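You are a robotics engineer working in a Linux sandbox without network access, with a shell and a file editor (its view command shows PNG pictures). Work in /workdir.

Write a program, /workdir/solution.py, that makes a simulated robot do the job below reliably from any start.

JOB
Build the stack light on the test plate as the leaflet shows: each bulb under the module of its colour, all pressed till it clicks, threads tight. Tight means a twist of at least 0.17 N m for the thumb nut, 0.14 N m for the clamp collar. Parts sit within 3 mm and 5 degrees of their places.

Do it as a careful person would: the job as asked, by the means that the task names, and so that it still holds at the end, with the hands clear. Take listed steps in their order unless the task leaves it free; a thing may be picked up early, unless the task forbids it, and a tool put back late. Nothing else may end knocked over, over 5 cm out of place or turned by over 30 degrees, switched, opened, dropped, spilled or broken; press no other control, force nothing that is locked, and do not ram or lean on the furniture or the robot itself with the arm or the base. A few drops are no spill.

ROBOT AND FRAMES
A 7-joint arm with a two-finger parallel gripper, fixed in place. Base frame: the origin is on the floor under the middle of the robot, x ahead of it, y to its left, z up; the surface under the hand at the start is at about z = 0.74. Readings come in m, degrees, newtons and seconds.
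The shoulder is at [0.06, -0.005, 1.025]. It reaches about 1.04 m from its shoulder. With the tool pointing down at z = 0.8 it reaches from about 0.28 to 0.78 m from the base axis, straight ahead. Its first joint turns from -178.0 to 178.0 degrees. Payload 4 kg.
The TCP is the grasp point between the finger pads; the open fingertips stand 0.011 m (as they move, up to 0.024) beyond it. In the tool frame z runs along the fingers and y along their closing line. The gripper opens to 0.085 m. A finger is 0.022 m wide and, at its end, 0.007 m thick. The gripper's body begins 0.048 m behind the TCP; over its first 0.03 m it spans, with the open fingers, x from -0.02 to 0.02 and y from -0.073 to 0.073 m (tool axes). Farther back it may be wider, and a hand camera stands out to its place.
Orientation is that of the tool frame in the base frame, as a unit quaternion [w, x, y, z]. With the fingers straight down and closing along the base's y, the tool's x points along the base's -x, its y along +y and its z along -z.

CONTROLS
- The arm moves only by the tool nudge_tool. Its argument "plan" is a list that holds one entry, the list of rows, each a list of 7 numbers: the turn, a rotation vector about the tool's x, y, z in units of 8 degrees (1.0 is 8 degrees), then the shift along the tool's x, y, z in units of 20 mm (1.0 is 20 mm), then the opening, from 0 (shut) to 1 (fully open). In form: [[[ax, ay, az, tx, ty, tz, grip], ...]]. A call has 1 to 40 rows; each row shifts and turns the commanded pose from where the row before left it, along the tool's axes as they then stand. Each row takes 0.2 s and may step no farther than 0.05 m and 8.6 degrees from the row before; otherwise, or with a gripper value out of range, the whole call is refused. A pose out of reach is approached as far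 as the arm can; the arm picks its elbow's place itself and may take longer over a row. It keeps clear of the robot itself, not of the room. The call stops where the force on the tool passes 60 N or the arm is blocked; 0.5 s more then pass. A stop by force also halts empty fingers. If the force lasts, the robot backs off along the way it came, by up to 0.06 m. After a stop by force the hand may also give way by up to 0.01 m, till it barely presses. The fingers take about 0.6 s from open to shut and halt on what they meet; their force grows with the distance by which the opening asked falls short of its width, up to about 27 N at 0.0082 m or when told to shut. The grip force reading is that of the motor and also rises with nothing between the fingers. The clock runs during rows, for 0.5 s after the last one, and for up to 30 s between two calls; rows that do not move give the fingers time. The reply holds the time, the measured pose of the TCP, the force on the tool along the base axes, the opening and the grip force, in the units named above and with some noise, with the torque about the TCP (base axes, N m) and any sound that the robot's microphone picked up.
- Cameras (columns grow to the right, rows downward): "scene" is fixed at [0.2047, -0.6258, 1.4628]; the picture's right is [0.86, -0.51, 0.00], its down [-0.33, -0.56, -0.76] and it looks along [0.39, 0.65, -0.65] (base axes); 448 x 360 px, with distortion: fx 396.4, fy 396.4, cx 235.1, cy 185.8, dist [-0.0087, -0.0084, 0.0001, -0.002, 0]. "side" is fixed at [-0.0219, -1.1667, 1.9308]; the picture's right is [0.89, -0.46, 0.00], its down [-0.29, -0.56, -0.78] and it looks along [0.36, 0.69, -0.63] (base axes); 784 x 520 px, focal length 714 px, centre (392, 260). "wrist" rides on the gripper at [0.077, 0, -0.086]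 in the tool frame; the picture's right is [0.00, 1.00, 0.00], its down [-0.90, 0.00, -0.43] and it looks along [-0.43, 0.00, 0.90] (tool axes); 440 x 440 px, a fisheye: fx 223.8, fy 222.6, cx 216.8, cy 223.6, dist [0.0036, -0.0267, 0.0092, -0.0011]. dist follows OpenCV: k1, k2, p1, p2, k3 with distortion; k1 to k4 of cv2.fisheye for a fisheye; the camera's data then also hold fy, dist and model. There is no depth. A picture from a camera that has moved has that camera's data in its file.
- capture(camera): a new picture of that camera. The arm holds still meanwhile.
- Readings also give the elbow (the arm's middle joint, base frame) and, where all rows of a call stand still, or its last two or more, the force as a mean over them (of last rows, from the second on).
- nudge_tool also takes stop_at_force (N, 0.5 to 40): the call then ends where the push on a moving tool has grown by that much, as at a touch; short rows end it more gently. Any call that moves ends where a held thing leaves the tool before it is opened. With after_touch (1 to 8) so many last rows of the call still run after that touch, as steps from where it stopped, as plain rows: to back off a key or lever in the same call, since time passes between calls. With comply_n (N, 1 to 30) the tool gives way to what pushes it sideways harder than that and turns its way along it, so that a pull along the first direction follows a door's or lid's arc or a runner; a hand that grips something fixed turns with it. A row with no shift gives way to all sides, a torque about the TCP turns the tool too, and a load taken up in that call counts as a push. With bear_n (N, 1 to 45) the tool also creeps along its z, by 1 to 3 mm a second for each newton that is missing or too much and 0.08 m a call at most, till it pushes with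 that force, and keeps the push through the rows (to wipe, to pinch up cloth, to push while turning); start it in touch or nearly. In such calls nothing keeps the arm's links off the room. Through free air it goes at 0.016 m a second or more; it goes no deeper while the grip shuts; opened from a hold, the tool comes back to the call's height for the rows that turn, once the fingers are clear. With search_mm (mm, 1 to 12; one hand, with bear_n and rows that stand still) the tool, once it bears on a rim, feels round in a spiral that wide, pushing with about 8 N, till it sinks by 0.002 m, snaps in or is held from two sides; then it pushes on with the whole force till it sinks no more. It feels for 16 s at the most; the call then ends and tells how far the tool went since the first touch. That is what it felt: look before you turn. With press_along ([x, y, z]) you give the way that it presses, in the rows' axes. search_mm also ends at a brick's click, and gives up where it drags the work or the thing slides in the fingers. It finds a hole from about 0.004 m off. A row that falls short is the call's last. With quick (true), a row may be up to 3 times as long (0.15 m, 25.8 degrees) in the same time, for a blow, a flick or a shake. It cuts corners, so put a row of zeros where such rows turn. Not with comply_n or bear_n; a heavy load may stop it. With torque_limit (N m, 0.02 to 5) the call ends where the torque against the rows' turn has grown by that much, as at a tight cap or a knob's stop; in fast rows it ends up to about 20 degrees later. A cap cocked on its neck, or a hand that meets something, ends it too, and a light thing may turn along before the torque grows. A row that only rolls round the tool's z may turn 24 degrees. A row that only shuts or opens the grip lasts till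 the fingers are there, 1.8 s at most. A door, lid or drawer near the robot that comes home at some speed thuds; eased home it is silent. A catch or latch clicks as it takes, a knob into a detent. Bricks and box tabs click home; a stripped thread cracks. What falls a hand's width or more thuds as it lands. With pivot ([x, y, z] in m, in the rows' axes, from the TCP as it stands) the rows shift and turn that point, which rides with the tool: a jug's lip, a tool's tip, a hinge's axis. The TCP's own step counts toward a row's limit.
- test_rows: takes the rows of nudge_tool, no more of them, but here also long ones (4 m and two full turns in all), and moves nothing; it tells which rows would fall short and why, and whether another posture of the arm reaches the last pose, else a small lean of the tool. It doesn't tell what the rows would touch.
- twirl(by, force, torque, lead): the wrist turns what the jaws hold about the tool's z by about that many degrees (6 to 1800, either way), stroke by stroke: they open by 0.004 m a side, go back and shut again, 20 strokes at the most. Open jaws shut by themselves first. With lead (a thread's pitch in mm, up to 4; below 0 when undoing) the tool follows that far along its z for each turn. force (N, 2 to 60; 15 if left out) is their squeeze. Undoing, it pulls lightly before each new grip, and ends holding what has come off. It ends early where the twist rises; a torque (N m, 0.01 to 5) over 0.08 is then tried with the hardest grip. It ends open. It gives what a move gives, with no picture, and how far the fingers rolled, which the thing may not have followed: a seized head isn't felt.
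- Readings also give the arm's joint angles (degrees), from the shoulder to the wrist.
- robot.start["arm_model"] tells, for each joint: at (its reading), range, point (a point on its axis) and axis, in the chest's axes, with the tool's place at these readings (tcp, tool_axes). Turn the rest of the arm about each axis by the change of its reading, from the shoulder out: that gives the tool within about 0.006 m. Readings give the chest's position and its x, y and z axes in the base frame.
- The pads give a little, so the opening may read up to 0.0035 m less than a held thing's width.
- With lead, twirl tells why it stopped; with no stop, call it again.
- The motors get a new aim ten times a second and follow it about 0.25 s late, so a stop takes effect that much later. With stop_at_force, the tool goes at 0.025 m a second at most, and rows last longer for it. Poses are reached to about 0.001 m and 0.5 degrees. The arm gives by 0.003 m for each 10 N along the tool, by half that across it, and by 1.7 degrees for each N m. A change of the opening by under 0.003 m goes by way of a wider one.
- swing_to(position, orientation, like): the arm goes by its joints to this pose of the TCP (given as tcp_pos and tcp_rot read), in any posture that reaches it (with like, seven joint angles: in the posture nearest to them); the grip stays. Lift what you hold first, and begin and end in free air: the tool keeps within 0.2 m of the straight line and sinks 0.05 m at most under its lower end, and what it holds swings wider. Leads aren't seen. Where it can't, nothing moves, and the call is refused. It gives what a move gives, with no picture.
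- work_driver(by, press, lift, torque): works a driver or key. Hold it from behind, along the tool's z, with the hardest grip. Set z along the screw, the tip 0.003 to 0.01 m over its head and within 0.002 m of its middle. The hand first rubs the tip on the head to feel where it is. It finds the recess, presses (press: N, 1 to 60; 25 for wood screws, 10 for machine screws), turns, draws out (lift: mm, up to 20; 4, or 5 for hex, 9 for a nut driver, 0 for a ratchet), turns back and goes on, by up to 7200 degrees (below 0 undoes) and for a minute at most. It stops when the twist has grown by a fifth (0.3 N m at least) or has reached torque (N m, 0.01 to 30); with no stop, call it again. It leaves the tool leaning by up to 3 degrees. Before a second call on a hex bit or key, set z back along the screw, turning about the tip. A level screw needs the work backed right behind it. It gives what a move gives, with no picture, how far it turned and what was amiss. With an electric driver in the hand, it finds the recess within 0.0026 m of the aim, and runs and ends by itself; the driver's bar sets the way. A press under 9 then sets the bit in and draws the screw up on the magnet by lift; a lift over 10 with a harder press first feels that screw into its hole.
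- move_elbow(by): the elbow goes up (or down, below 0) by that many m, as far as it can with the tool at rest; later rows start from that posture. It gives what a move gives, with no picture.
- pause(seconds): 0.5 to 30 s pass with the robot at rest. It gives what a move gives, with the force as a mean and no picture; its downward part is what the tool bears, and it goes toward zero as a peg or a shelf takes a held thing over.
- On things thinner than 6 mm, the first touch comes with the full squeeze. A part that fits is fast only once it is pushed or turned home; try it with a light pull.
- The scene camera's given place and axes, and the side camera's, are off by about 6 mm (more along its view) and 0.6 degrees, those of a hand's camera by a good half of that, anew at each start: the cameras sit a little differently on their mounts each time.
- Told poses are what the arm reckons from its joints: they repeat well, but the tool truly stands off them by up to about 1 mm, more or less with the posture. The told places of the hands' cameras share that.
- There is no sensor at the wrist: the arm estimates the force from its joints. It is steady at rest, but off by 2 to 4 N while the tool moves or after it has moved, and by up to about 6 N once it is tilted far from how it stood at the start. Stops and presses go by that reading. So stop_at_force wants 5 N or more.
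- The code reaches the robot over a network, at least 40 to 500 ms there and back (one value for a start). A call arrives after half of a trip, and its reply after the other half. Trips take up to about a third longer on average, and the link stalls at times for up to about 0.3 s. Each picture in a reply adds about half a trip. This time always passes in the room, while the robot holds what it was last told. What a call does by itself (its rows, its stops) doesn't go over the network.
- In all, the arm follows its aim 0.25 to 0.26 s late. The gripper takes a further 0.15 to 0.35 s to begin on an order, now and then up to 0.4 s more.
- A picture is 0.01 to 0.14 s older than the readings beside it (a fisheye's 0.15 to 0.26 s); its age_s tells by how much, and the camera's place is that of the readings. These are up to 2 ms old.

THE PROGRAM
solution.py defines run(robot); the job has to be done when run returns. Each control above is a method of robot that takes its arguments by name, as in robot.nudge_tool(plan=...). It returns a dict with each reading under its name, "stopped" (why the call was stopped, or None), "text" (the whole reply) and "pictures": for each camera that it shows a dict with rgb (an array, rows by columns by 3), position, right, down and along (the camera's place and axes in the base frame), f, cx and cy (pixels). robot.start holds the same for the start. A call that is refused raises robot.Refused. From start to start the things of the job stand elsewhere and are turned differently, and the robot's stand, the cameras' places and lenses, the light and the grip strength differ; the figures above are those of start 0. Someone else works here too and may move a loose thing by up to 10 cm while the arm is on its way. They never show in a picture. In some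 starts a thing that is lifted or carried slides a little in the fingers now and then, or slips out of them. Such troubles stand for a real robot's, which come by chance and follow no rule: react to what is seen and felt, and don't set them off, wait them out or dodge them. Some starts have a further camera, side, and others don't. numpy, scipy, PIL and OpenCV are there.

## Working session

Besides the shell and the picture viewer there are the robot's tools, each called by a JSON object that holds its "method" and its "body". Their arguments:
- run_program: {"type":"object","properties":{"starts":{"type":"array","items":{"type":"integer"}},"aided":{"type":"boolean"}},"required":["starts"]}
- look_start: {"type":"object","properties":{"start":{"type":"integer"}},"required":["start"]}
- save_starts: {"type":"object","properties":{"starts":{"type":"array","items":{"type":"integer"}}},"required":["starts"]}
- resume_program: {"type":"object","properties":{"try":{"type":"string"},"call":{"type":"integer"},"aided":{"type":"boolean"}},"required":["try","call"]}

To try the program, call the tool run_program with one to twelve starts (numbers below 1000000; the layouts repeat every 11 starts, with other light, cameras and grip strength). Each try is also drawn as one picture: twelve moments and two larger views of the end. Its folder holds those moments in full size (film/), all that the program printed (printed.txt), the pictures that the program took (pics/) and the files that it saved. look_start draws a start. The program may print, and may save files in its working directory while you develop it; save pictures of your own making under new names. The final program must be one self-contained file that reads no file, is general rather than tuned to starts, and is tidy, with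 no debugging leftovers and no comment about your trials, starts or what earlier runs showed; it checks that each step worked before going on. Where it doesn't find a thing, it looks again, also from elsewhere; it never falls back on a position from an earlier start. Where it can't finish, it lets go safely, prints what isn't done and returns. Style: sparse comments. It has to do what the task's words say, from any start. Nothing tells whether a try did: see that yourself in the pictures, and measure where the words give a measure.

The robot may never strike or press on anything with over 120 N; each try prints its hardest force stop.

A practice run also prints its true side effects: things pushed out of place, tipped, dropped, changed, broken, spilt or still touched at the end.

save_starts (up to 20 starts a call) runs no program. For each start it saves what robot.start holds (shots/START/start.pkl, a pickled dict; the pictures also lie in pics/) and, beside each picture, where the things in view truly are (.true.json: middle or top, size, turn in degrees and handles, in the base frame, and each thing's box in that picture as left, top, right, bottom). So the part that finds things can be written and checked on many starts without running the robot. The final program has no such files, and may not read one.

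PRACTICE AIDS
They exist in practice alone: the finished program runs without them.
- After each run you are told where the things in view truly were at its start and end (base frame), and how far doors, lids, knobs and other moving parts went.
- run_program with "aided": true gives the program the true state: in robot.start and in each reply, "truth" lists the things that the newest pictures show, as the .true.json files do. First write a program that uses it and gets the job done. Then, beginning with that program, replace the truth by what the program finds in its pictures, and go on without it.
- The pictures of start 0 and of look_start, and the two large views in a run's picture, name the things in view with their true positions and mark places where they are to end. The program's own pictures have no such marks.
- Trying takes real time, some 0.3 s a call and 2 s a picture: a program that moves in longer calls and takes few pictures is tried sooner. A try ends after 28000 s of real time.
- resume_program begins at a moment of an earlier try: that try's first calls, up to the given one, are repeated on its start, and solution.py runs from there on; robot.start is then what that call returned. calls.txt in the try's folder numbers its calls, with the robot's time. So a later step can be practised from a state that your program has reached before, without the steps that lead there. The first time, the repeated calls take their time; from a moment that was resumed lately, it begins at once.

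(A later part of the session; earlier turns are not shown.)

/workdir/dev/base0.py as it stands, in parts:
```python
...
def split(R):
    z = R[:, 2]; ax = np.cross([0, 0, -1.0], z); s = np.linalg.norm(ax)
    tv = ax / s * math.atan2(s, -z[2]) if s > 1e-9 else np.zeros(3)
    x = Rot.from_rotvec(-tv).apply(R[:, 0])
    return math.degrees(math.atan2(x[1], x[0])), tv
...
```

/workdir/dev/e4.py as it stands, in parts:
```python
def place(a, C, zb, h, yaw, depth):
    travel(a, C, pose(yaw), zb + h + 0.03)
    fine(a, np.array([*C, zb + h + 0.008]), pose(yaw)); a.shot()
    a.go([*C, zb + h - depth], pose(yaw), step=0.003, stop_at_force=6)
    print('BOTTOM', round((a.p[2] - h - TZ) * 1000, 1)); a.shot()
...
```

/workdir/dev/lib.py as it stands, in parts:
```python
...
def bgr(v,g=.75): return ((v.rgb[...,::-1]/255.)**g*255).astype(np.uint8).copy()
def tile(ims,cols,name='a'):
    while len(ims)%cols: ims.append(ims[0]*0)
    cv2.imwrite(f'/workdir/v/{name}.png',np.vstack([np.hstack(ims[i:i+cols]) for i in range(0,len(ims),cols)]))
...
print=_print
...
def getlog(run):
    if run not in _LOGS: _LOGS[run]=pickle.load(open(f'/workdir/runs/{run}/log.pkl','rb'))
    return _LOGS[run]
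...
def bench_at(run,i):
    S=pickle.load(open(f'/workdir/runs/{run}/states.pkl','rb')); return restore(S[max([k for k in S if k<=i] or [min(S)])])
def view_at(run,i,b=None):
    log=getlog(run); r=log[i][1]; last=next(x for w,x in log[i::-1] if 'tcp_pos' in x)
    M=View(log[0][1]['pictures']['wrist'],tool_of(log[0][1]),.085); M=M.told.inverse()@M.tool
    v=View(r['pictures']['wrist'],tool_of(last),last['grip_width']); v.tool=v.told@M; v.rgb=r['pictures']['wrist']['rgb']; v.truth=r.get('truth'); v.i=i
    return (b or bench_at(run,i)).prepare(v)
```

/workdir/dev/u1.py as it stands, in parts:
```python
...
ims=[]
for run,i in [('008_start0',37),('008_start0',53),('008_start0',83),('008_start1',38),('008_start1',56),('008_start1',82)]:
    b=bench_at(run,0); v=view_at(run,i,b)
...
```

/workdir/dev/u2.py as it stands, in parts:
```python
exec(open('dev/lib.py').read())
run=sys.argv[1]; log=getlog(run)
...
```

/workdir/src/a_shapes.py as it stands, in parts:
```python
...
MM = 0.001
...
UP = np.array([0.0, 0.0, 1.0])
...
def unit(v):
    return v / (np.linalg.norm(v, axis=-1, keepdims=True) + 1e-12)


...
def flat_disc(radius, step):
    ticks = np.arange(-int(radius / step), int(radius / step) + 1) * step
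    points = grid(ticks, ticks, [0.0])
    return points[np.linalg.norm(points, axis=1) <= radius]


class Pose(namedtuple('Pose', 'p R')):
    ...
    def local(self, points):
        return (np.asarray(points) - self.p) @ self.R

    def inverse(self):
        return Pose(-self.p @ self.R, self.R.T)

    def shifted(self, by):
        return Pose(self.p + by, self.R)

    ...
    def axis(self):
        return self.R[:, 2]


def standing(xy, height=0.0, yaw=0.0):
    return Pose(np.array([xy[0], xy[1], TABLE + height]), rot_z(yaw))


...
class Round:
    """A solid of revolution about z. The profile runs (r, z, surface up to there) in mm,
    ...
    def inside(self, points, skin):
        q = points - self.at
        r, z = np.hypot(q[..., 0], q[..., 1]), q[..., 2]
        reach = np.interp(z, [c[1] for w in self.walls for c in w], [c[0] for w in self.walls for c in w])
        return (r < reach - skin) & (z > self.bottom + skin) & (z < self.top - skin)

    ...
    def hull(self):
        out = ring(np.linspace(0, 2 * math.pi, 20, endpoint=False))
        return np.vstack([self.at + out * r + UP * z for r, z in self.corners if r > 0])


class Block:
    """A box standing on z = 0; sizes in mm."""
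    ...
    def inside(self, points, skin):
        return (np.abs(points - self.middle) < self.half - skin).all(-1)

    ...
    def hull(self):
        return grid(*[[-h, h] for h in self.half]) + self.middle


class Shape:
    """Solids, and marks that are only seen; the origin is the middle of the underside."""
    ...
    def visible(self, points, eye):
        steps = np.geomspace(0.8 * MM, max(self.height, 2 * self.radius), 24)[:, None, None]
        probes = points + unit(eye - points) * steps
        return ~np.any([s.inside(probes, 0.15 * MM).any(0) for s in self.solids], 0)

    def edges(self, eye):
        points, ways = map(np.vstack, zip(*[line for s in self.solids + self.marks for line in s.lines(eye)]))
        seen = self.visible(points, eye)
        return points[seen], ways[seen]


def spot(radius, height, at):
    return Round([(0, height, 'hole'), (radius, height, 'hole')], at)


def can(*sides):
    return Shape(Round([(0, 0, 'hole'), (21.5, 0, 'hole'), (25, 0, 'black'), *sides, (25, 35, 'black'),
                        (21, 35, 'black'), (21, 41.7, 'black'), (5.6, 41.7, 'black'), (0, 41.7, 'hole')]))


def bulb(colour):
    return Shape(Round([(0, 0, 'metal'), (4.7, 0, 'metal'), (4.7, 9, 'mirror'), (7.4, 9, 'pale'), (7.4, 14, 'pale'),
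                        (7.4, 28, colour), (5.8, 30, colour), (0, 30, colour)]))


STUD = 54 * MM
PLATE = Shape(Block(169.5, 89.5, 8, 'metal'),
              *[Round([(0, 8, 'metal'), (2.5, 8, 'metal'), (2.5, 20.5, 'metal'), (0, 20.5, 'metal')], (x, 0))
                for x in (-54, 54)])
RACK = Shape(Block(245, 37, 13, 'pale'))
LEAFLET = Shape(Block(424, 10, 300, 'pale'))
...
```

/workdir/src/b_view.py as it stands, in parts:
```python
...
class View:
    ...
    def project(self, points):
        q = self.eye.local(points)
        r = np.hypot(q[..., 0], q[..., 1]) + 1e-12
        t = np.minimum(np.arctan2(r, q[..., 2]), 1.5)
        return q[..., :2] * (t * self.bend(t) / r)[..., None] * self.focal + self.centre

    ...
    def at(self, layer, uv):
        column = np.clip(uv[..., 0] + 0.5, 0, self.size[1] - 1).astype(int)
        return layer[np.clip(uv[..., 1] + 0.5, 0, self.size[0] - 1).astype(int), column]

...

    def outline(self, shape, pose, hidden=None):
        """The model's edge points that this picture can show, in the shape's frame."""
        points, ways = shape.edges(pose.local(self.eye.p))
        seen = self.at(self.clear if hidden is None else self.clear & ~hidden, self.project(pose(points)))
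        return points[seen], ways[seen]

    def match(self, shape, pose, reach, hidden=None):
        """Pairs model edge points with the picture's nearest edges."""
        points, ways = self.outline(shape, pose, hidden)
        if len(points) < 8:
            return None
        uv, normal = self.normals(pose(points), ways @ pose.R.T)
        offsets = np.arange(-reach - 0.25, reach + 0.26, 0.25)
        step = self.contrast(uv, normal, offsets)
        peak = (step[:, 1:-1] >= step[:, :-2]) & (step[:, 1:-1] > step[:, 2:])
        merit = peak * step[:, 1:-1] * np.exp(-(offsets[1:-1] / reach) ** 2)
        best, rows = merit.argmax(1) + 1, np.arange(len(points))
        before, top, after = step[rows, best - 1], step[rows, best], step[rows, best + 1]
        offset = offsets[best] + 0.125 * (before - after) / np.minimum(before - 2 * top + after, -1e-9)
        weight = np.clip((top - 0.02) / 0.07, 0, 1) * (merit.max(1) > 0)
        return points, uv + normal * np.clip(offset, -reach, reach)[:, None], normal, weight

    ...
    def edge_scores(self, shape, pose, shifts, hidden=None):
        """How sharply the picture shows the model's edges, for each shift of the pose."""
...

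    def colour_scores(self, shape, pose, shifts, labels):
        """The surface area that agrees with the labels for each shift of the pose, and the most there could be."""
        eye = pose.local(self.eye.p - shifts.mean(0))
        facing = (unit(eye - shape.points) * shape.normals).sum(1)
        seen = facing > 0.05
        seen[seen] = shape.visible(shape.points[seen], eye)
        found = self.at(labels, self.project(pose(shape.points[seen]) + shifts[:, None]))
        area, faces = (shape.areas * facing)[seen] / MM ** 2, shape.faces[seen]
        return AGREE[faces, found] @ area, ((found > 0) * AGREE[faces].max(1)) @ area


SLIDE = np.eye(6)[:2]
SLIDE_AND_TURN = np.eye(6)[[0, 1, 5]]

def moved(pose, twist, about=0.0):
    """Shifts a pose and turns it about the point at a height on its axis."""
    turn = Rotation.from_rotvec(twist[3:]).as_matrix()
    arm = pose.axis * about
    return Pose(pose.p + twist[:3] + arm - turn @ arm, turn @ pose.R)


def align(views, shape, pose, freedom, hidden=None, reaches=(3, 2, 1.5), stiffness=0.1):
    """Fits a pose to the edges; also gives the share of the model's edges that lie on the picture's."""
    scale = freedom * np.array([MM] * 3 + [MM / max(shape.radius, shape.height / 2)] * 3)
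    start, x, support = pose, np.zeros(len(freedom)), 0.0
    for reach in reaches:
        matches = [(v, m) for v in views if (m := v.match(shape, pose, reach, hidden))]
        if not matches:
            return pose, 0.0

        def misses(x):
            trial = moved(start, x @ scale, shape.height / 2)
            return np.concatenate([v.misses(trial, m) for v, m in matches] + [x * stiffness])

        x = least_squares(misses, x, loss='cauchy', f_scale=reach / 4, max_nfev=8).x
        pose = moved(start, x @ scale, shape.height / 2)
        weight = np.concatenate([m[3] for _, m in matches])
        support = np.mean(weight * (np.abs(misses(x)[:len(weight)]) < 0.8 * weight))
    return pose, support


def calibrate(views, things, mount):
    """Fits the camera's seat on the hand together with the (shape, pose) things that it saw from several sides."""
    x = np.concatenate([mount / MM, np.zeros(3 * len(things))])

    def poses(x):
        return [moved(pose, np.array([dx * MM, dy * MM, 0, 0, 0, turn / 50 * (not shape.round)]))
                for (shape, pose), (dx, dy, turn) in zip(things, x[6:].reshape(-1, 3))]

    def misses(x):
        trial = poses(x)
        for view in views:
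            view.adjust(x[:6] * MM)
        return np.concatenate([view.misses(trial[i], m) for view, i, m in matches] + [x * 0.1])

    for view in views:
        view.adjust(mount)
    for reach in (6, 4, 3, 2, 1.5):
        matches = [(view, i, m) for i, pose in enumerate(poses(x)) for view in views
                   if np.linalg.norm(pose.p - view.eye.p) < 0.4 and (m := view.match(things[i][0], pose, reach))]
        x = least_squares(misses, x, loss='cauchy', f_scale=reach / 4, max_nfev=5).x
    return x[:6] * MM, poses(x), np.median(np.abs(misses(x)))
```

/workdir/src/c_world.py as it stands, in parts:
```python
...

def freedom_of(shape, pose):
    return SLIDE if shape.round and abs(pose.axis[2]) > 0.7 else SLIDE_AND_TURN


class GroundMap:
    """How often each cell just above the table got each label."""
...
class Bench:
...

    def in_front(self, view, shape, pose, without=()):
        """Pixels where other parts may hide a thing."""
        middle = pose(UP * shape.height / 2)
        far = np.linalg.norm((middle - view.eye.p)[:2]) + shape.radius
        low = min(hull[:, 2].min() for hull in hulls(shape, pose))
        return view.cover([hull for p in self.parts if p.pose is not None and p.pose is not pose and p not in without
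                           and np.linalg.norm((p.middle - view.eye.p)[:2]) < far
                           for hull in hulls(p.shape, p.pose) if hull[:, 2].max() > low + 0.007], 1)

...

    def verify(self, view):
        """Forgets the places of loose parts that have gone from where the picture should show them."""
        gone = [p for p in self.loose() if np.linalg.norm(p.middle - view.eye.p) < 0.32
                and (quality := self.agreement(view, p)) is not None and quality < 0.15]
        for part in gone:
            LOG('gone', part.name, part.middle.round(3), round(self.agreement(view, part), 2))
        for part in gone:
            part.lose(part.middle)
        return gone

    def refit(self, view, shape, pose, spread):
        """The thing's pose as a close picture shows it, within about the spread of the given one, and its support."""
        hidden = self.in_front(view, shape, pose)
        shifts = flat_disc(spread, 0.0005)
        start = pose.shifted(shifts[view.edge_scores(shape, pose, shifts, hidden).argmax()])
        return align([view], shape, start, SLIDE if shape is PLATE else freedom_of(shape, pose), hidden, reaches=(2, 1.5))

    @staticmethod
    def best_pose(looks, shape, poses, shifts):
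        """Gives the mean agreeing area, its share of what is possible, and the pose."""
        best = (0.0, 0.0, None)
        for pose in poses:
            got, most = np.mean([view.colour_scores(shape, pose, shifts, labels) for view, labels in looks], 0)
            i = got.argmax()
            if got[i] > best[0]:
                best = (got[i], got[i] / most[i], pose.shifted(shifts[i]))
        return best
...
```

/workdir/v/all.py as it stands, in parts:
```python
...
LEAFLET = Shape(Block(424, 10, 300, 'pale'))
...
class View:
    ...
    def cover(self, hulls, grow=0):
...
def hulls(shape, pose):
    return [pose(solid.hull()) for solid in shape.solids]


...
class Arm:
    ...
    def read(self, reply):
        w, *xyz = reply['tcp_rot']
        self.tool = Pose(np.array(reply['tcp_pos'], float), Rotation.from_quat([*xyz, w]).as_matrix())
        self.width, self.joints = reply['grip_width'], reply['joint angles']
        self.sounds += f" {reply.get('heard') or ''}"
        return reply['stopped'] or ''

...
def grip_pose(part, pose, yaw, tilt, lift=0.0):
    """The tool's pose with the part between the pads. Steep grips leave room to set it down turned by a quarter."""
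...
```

```bash
cd /workdir && python3 - <<'E'
a=open('src/a_shapes.py').read()
a=a.replace('''        return points[seen], ways[seen]


def spot(''','''        return points[seen], ways[seen]

    def hides(self, points, eye):
        """Which points of another thing lie behind this one."""
        rays, size = unit(eye - points), math.hypot(self.radius, self.height / 2) + MM
        to_middle = UP * self.height / 2 - points
        along = (to_middle * rays).sum(1)
        hidden = (along > -size) & (np.linalg.norm(to_middle - rays * along[:, None], axis=1) < size)
        if hidden.any():
            steps = np.maximum(along[hidden] + np.linspace(-size, size, 40)[:, None], 2.5 * MM)
            probes = points[hidden] + rays[hidden] * steps[..., None]
            hidden[hidden] = np.any([s.inside(probes, -0.8 * MM).any(0) for s in self.solids], 0)
        return hidden


def spot(''')
a=a.replace('''PLATE = Shape(Block(169.5, 89.5, 8, 'metal'),
              *[Round([(0, 8, 'metal'), (2.5, 8, 'metal'), (2.5, 20.5, 'metal'), (0, 20.5, 'metal')], (x, 0))
                for x in (-54, 54)])
''','''STUD_PROFILE = [(0, 8, 'metal'), (2.5, 8, 'metal'), (2.5, 20.5, 'metal'), (0, 20.5, 'metal')]
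STUD_SHAPE = Shape(Round(STUD_PROFILE))
PLATE = Shape(Block(169.5, 89.5, 8, 'metal'), *[Round(STUD_PROFILE, (x, 0)) for x in (-54, 54)])
''')
open('src/a_shapes.py','w').write(a)

b=open('src/b_view.py').read()
b=b.replace('''    def outline(self, shape, pose, hidden=None):
        """The model's edge points that this picture can show, in the shape's frame."""
        points, ways = shape.edges(pose.local(self.eye.p))
        seen = self.at(self.clear if hidden is None else self.clear & ~hidden, self.project(pose(points)))
        return points[seen], ways[seen]
''','''    def unhidden(self, points, others):
        seen = np.ones(len(points), bool)
        for shape, pose in others:
            seen &= ~shape.hides(pose.local(points), pose.local(self.eye.p))
        return seen

    def outline(self, shape, pose, others=()):
        """The model's edge points that this picture can show among the other things, in the shape's frame."""
        points, ways = shape.edges(pose.local(self.eye.p))
        seen = self.at(self.clear, self.project(pose(points))) & self.unhidden(pose(points), others)
        return points[seen], ways[seen]
''')
b=b.replace("hidden=None","others=()").replace("pose, hidden)","pose, others)").replace("reach, hidden)","reach, others)")
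b=b.replace("def colour_scores(self, shape, pose, shifts, labels):","def colour_scores(self, shape, pose, shifts, labels, others=()):")
b=b.replace("        seen[seen] = shape.visible(shape.points[seen], eye)\n","        seen[seen] = shape.visible(shape.points[seen], eye) & self.unhidden(pose(shape.points[seen]), others)\n")
open('src/b_view.py','w').write(b)

c=open('src/c_world.py').read()
i=c.index("    def in_front(self"); j=c.index("    def verify(self")
c=c[:i]+'''    def others(self, part):
        return [(p.shape, p.pose) for p in self.parts if p.pose is not None and p is not part]

    def agreement(self, view, part):
        """How well a picture agrees with the part's known place; None where it hardly shows that place."""
        shifts = flat_disc(0.002, 0.001)
        got, most = view.colour_scores(part.shape, part.pose, shifts, view.labels, self.others(part))
        whole = view.colour_scores(part.shape, part.pose, shifts[:1], np.ones_like(view.labels))[1][0]
        return (got / most).max() if most.min() > 0.5 * whole else None

'''+c[j:]
i=c.index("    def refit(self"); j=c.index("    @staticmethod\n    def best_pose")
c=c[:i]+c[j:]
open('src/c_world.py','w').write(c)
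b=open('src/b_view.py').read()
b=b.replace('''def calibrate(views''','''def refit(view, shape, pose, others, spread):
    """A thing's pose as a close picture shows it, within about the spread of the given one, and its support."""
    shifts = flat_disc(spread, 0.0005)
    start = pose.shifted(shifts[view.edge_scores(shape, pose, shifts, others).argmax()])
    return align([view], shape, start, freedom_of(shape, pose), others, reaches=(2, 1.5))


def calibrate(views''')
b=b.replace('''def moved(pose''','''def freedom_of(shape, pose):
    return SLIDE if shape.round and abs(pose.axis[2]) > 0.7 else SLIDE_AND_TURN


def moved(pose''')
open('src/b_view.py','w').write(b)
c=open('src/c_world.py').read()
c=c.replace('''def freedom_of(shape, pose):
    return SLIDE if shape.round and abs(pose.axis[2]) > 0.7 else SLIDE_AND_TURN


''','')
open('src/c_world.py','w').write(c)
E
cat > dev/u3.py <<'E'
exec(open('dev/lib.py').read())
import re
ims=[]
for run in ['008_start0','008_start1','008_start4']:
    b0=bench_at(run,0); L=open(f'runs/{run}/dbg.txt').read().split('\n'); k=-1
    for l in L:
        if '=====' in l: k+=1
        if '  host' in l and k>0:
            i=int(l[1:].split()[0]); b=bench_at(run,i); v=view_at(run,i,b); part=b.parts[k]
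            # held part, roughly
            part.pose=v.tool@(grip_pose(part,standing((.5,0)),0,round(math.degrees(math.asin(v.tool.R[2,0])))).inverse()@standing((.5,0)))
            if part.kind=='nut': sh,po,oth=STUD_SHAPE,standing(b0.plate([part.aside,0,0])),b.others(None)
            else: sh,po,oth=part.host.shape,Pose(np.append(b0.plate.p[:2],part.host.pose.p[2]),part.host.pose.R),b.others(part.host)
            q,s=refit(v,sh,po,oth,.002)
            print(run,i,part.name,((q.p-po.p)*1000).round(2),round(s,2),len(v.outline(sh,q,oth)[0]))
            c=q(UP*sh.height*.7); uv=v.project(c); h=max(np.abs(v.project(q(np.vstack([s.hull() for s in sh.solids])))-uv).max()*1.2+4,20); S=300/(2*h)
            im=cv2.warpAffine(bgr(v,.7),np.array([[S,0,150-S*uv[0]],[0,S,150-S*uv[1]]]),(300,300),flags=cv2.INTER_CUBIC)
            for p in (v.project(q(v.outline(sh,q,oth)[0]))-uv)*S+150: cv2.circle(im,(int(round(p[0])),int(round(p[1]))),1,(255,0,255),-1)
            cv2.putText(im,f'{run[4:]} {i} {part.name}',(3,14),0,.45,(0,255,255),1); ims.append(im)
tile(ims,6)
E
python3 dev/u3.py
```

```text
008_start0 53 nut [-0.27 -0.08  0.  ] 0.95 22
008_start0 83 nut [-0.63 -0.36  0.  ] 0.82 22
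008_start1 56 nut [ 0.27 -0.78  0.  ] 0.86 22
008_start1 82 nut [-1.91 -0.06  0.  ] 0.73 22
008_start1 108 pole [-0.23 -0.58  0.  ] 0.53 154
008_start1 125 collar [-1.4   0.94  0.  ] 0.46 54
008_start1 150 housing [3.78 0.24 0.  ] 0.39 24
008_start1 208 blue bulb [-0.41 -1.02  0.  ] 0.47 214
008_start4 56 nut [-0.84 -0.65  0.  ] 0.77 22
008_start4 81 nut [1.64 0.22 0.  ] 0.77 22
008_start4 106 pole [ 0.7  -0.32  0.  ] 0.55 157
008_start4 113 pole [ 0.76 -0.64  0.  ] 0.54 157
008_start4 120 pole [ 0.82 -0.74  0.  ] 0.54 157
008_start4 138 collar [ 0.75 -1.37  0.  ] 0.61 50
008_start4 161 housing [-2.  0.  0.] 0.0 0
008_start4 179 blue bulb [ 0.82 -0.89  0.  ] 0.69 227
```

View /workdir/v/a.png

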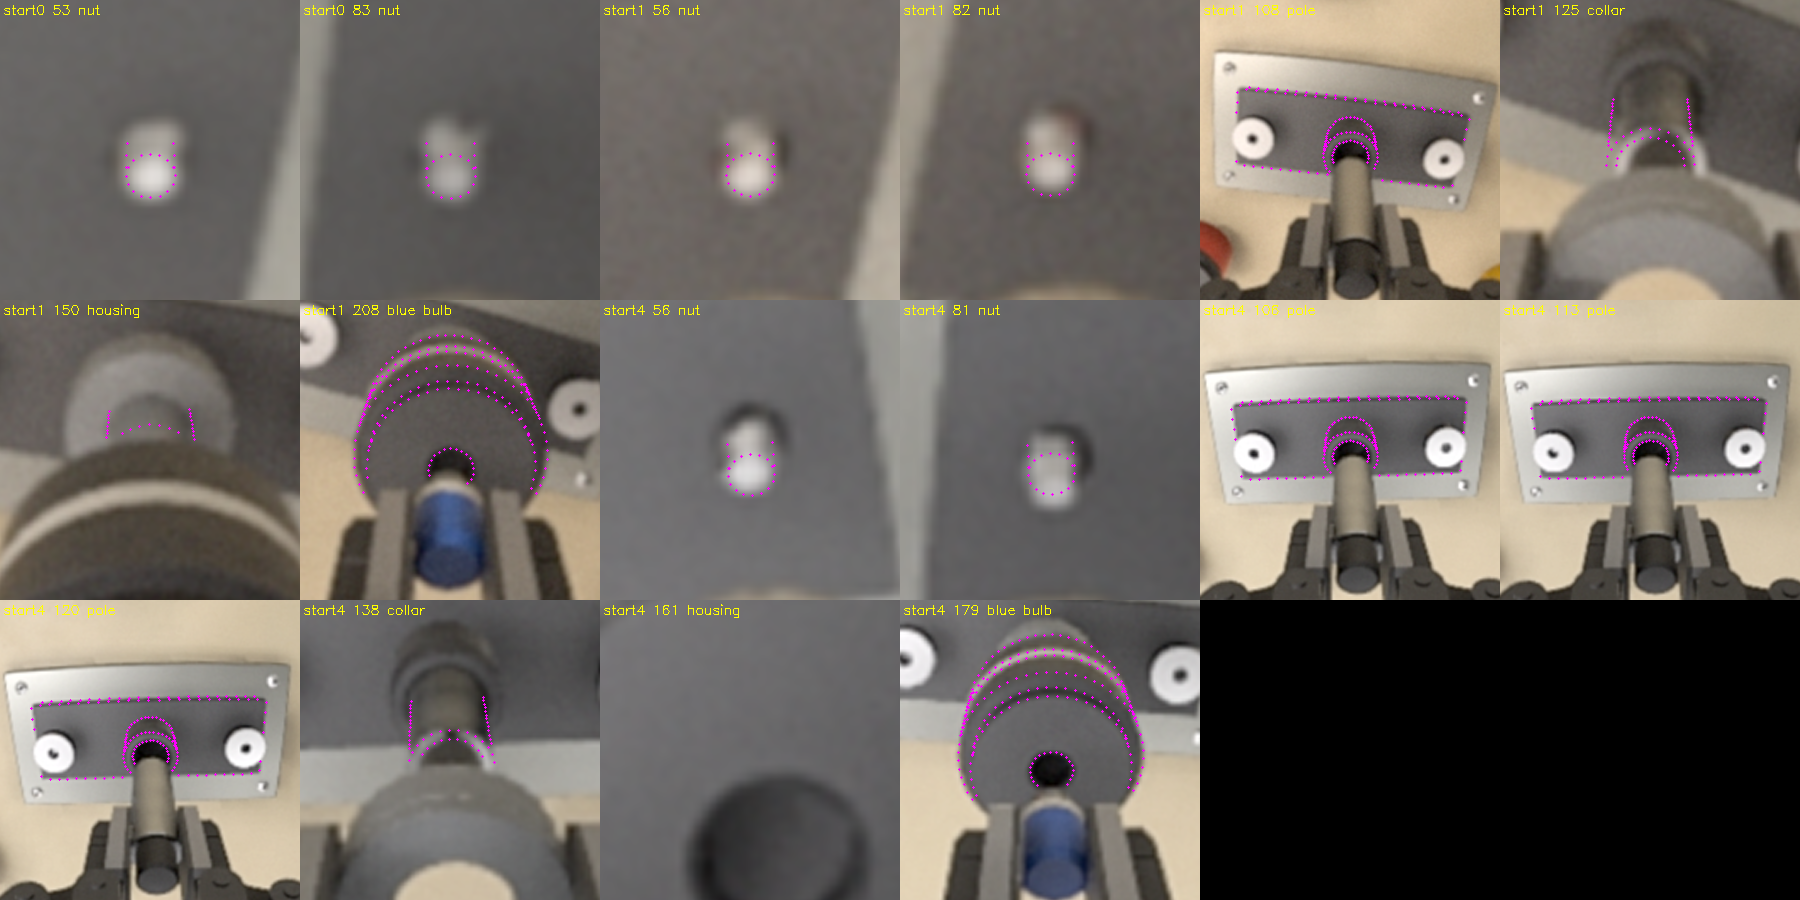

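```bash
cd /workdir && cat > dev/u4.py <<'E'
exec(open('dev/lib.py').read())
ims=[]
for run in ['008_start0','008_start1','008_start4']:
    b=bench_at(run,0); log=getlog(run)
    I=[i for i in range(28) if log[i][0].startswith('capture')]
    for i in (I[0],I[2],I[3],I[4]):
        v=view_at(run,i,b); im=bgr(v)
        m=v.cover(hulls(LEAFLET,b.leaflet),0).astype(np.uint8)
        cv2.drawContours(im,cv2.findContours(m,cv2.RETR_LIST,cv2.CHAIN_APPROX_NONE)[0],-1,(255,0,255),1); ims.append(im)
tile(ims,4)
E
python3 dev/u4.py
```

```text
(no output)
```

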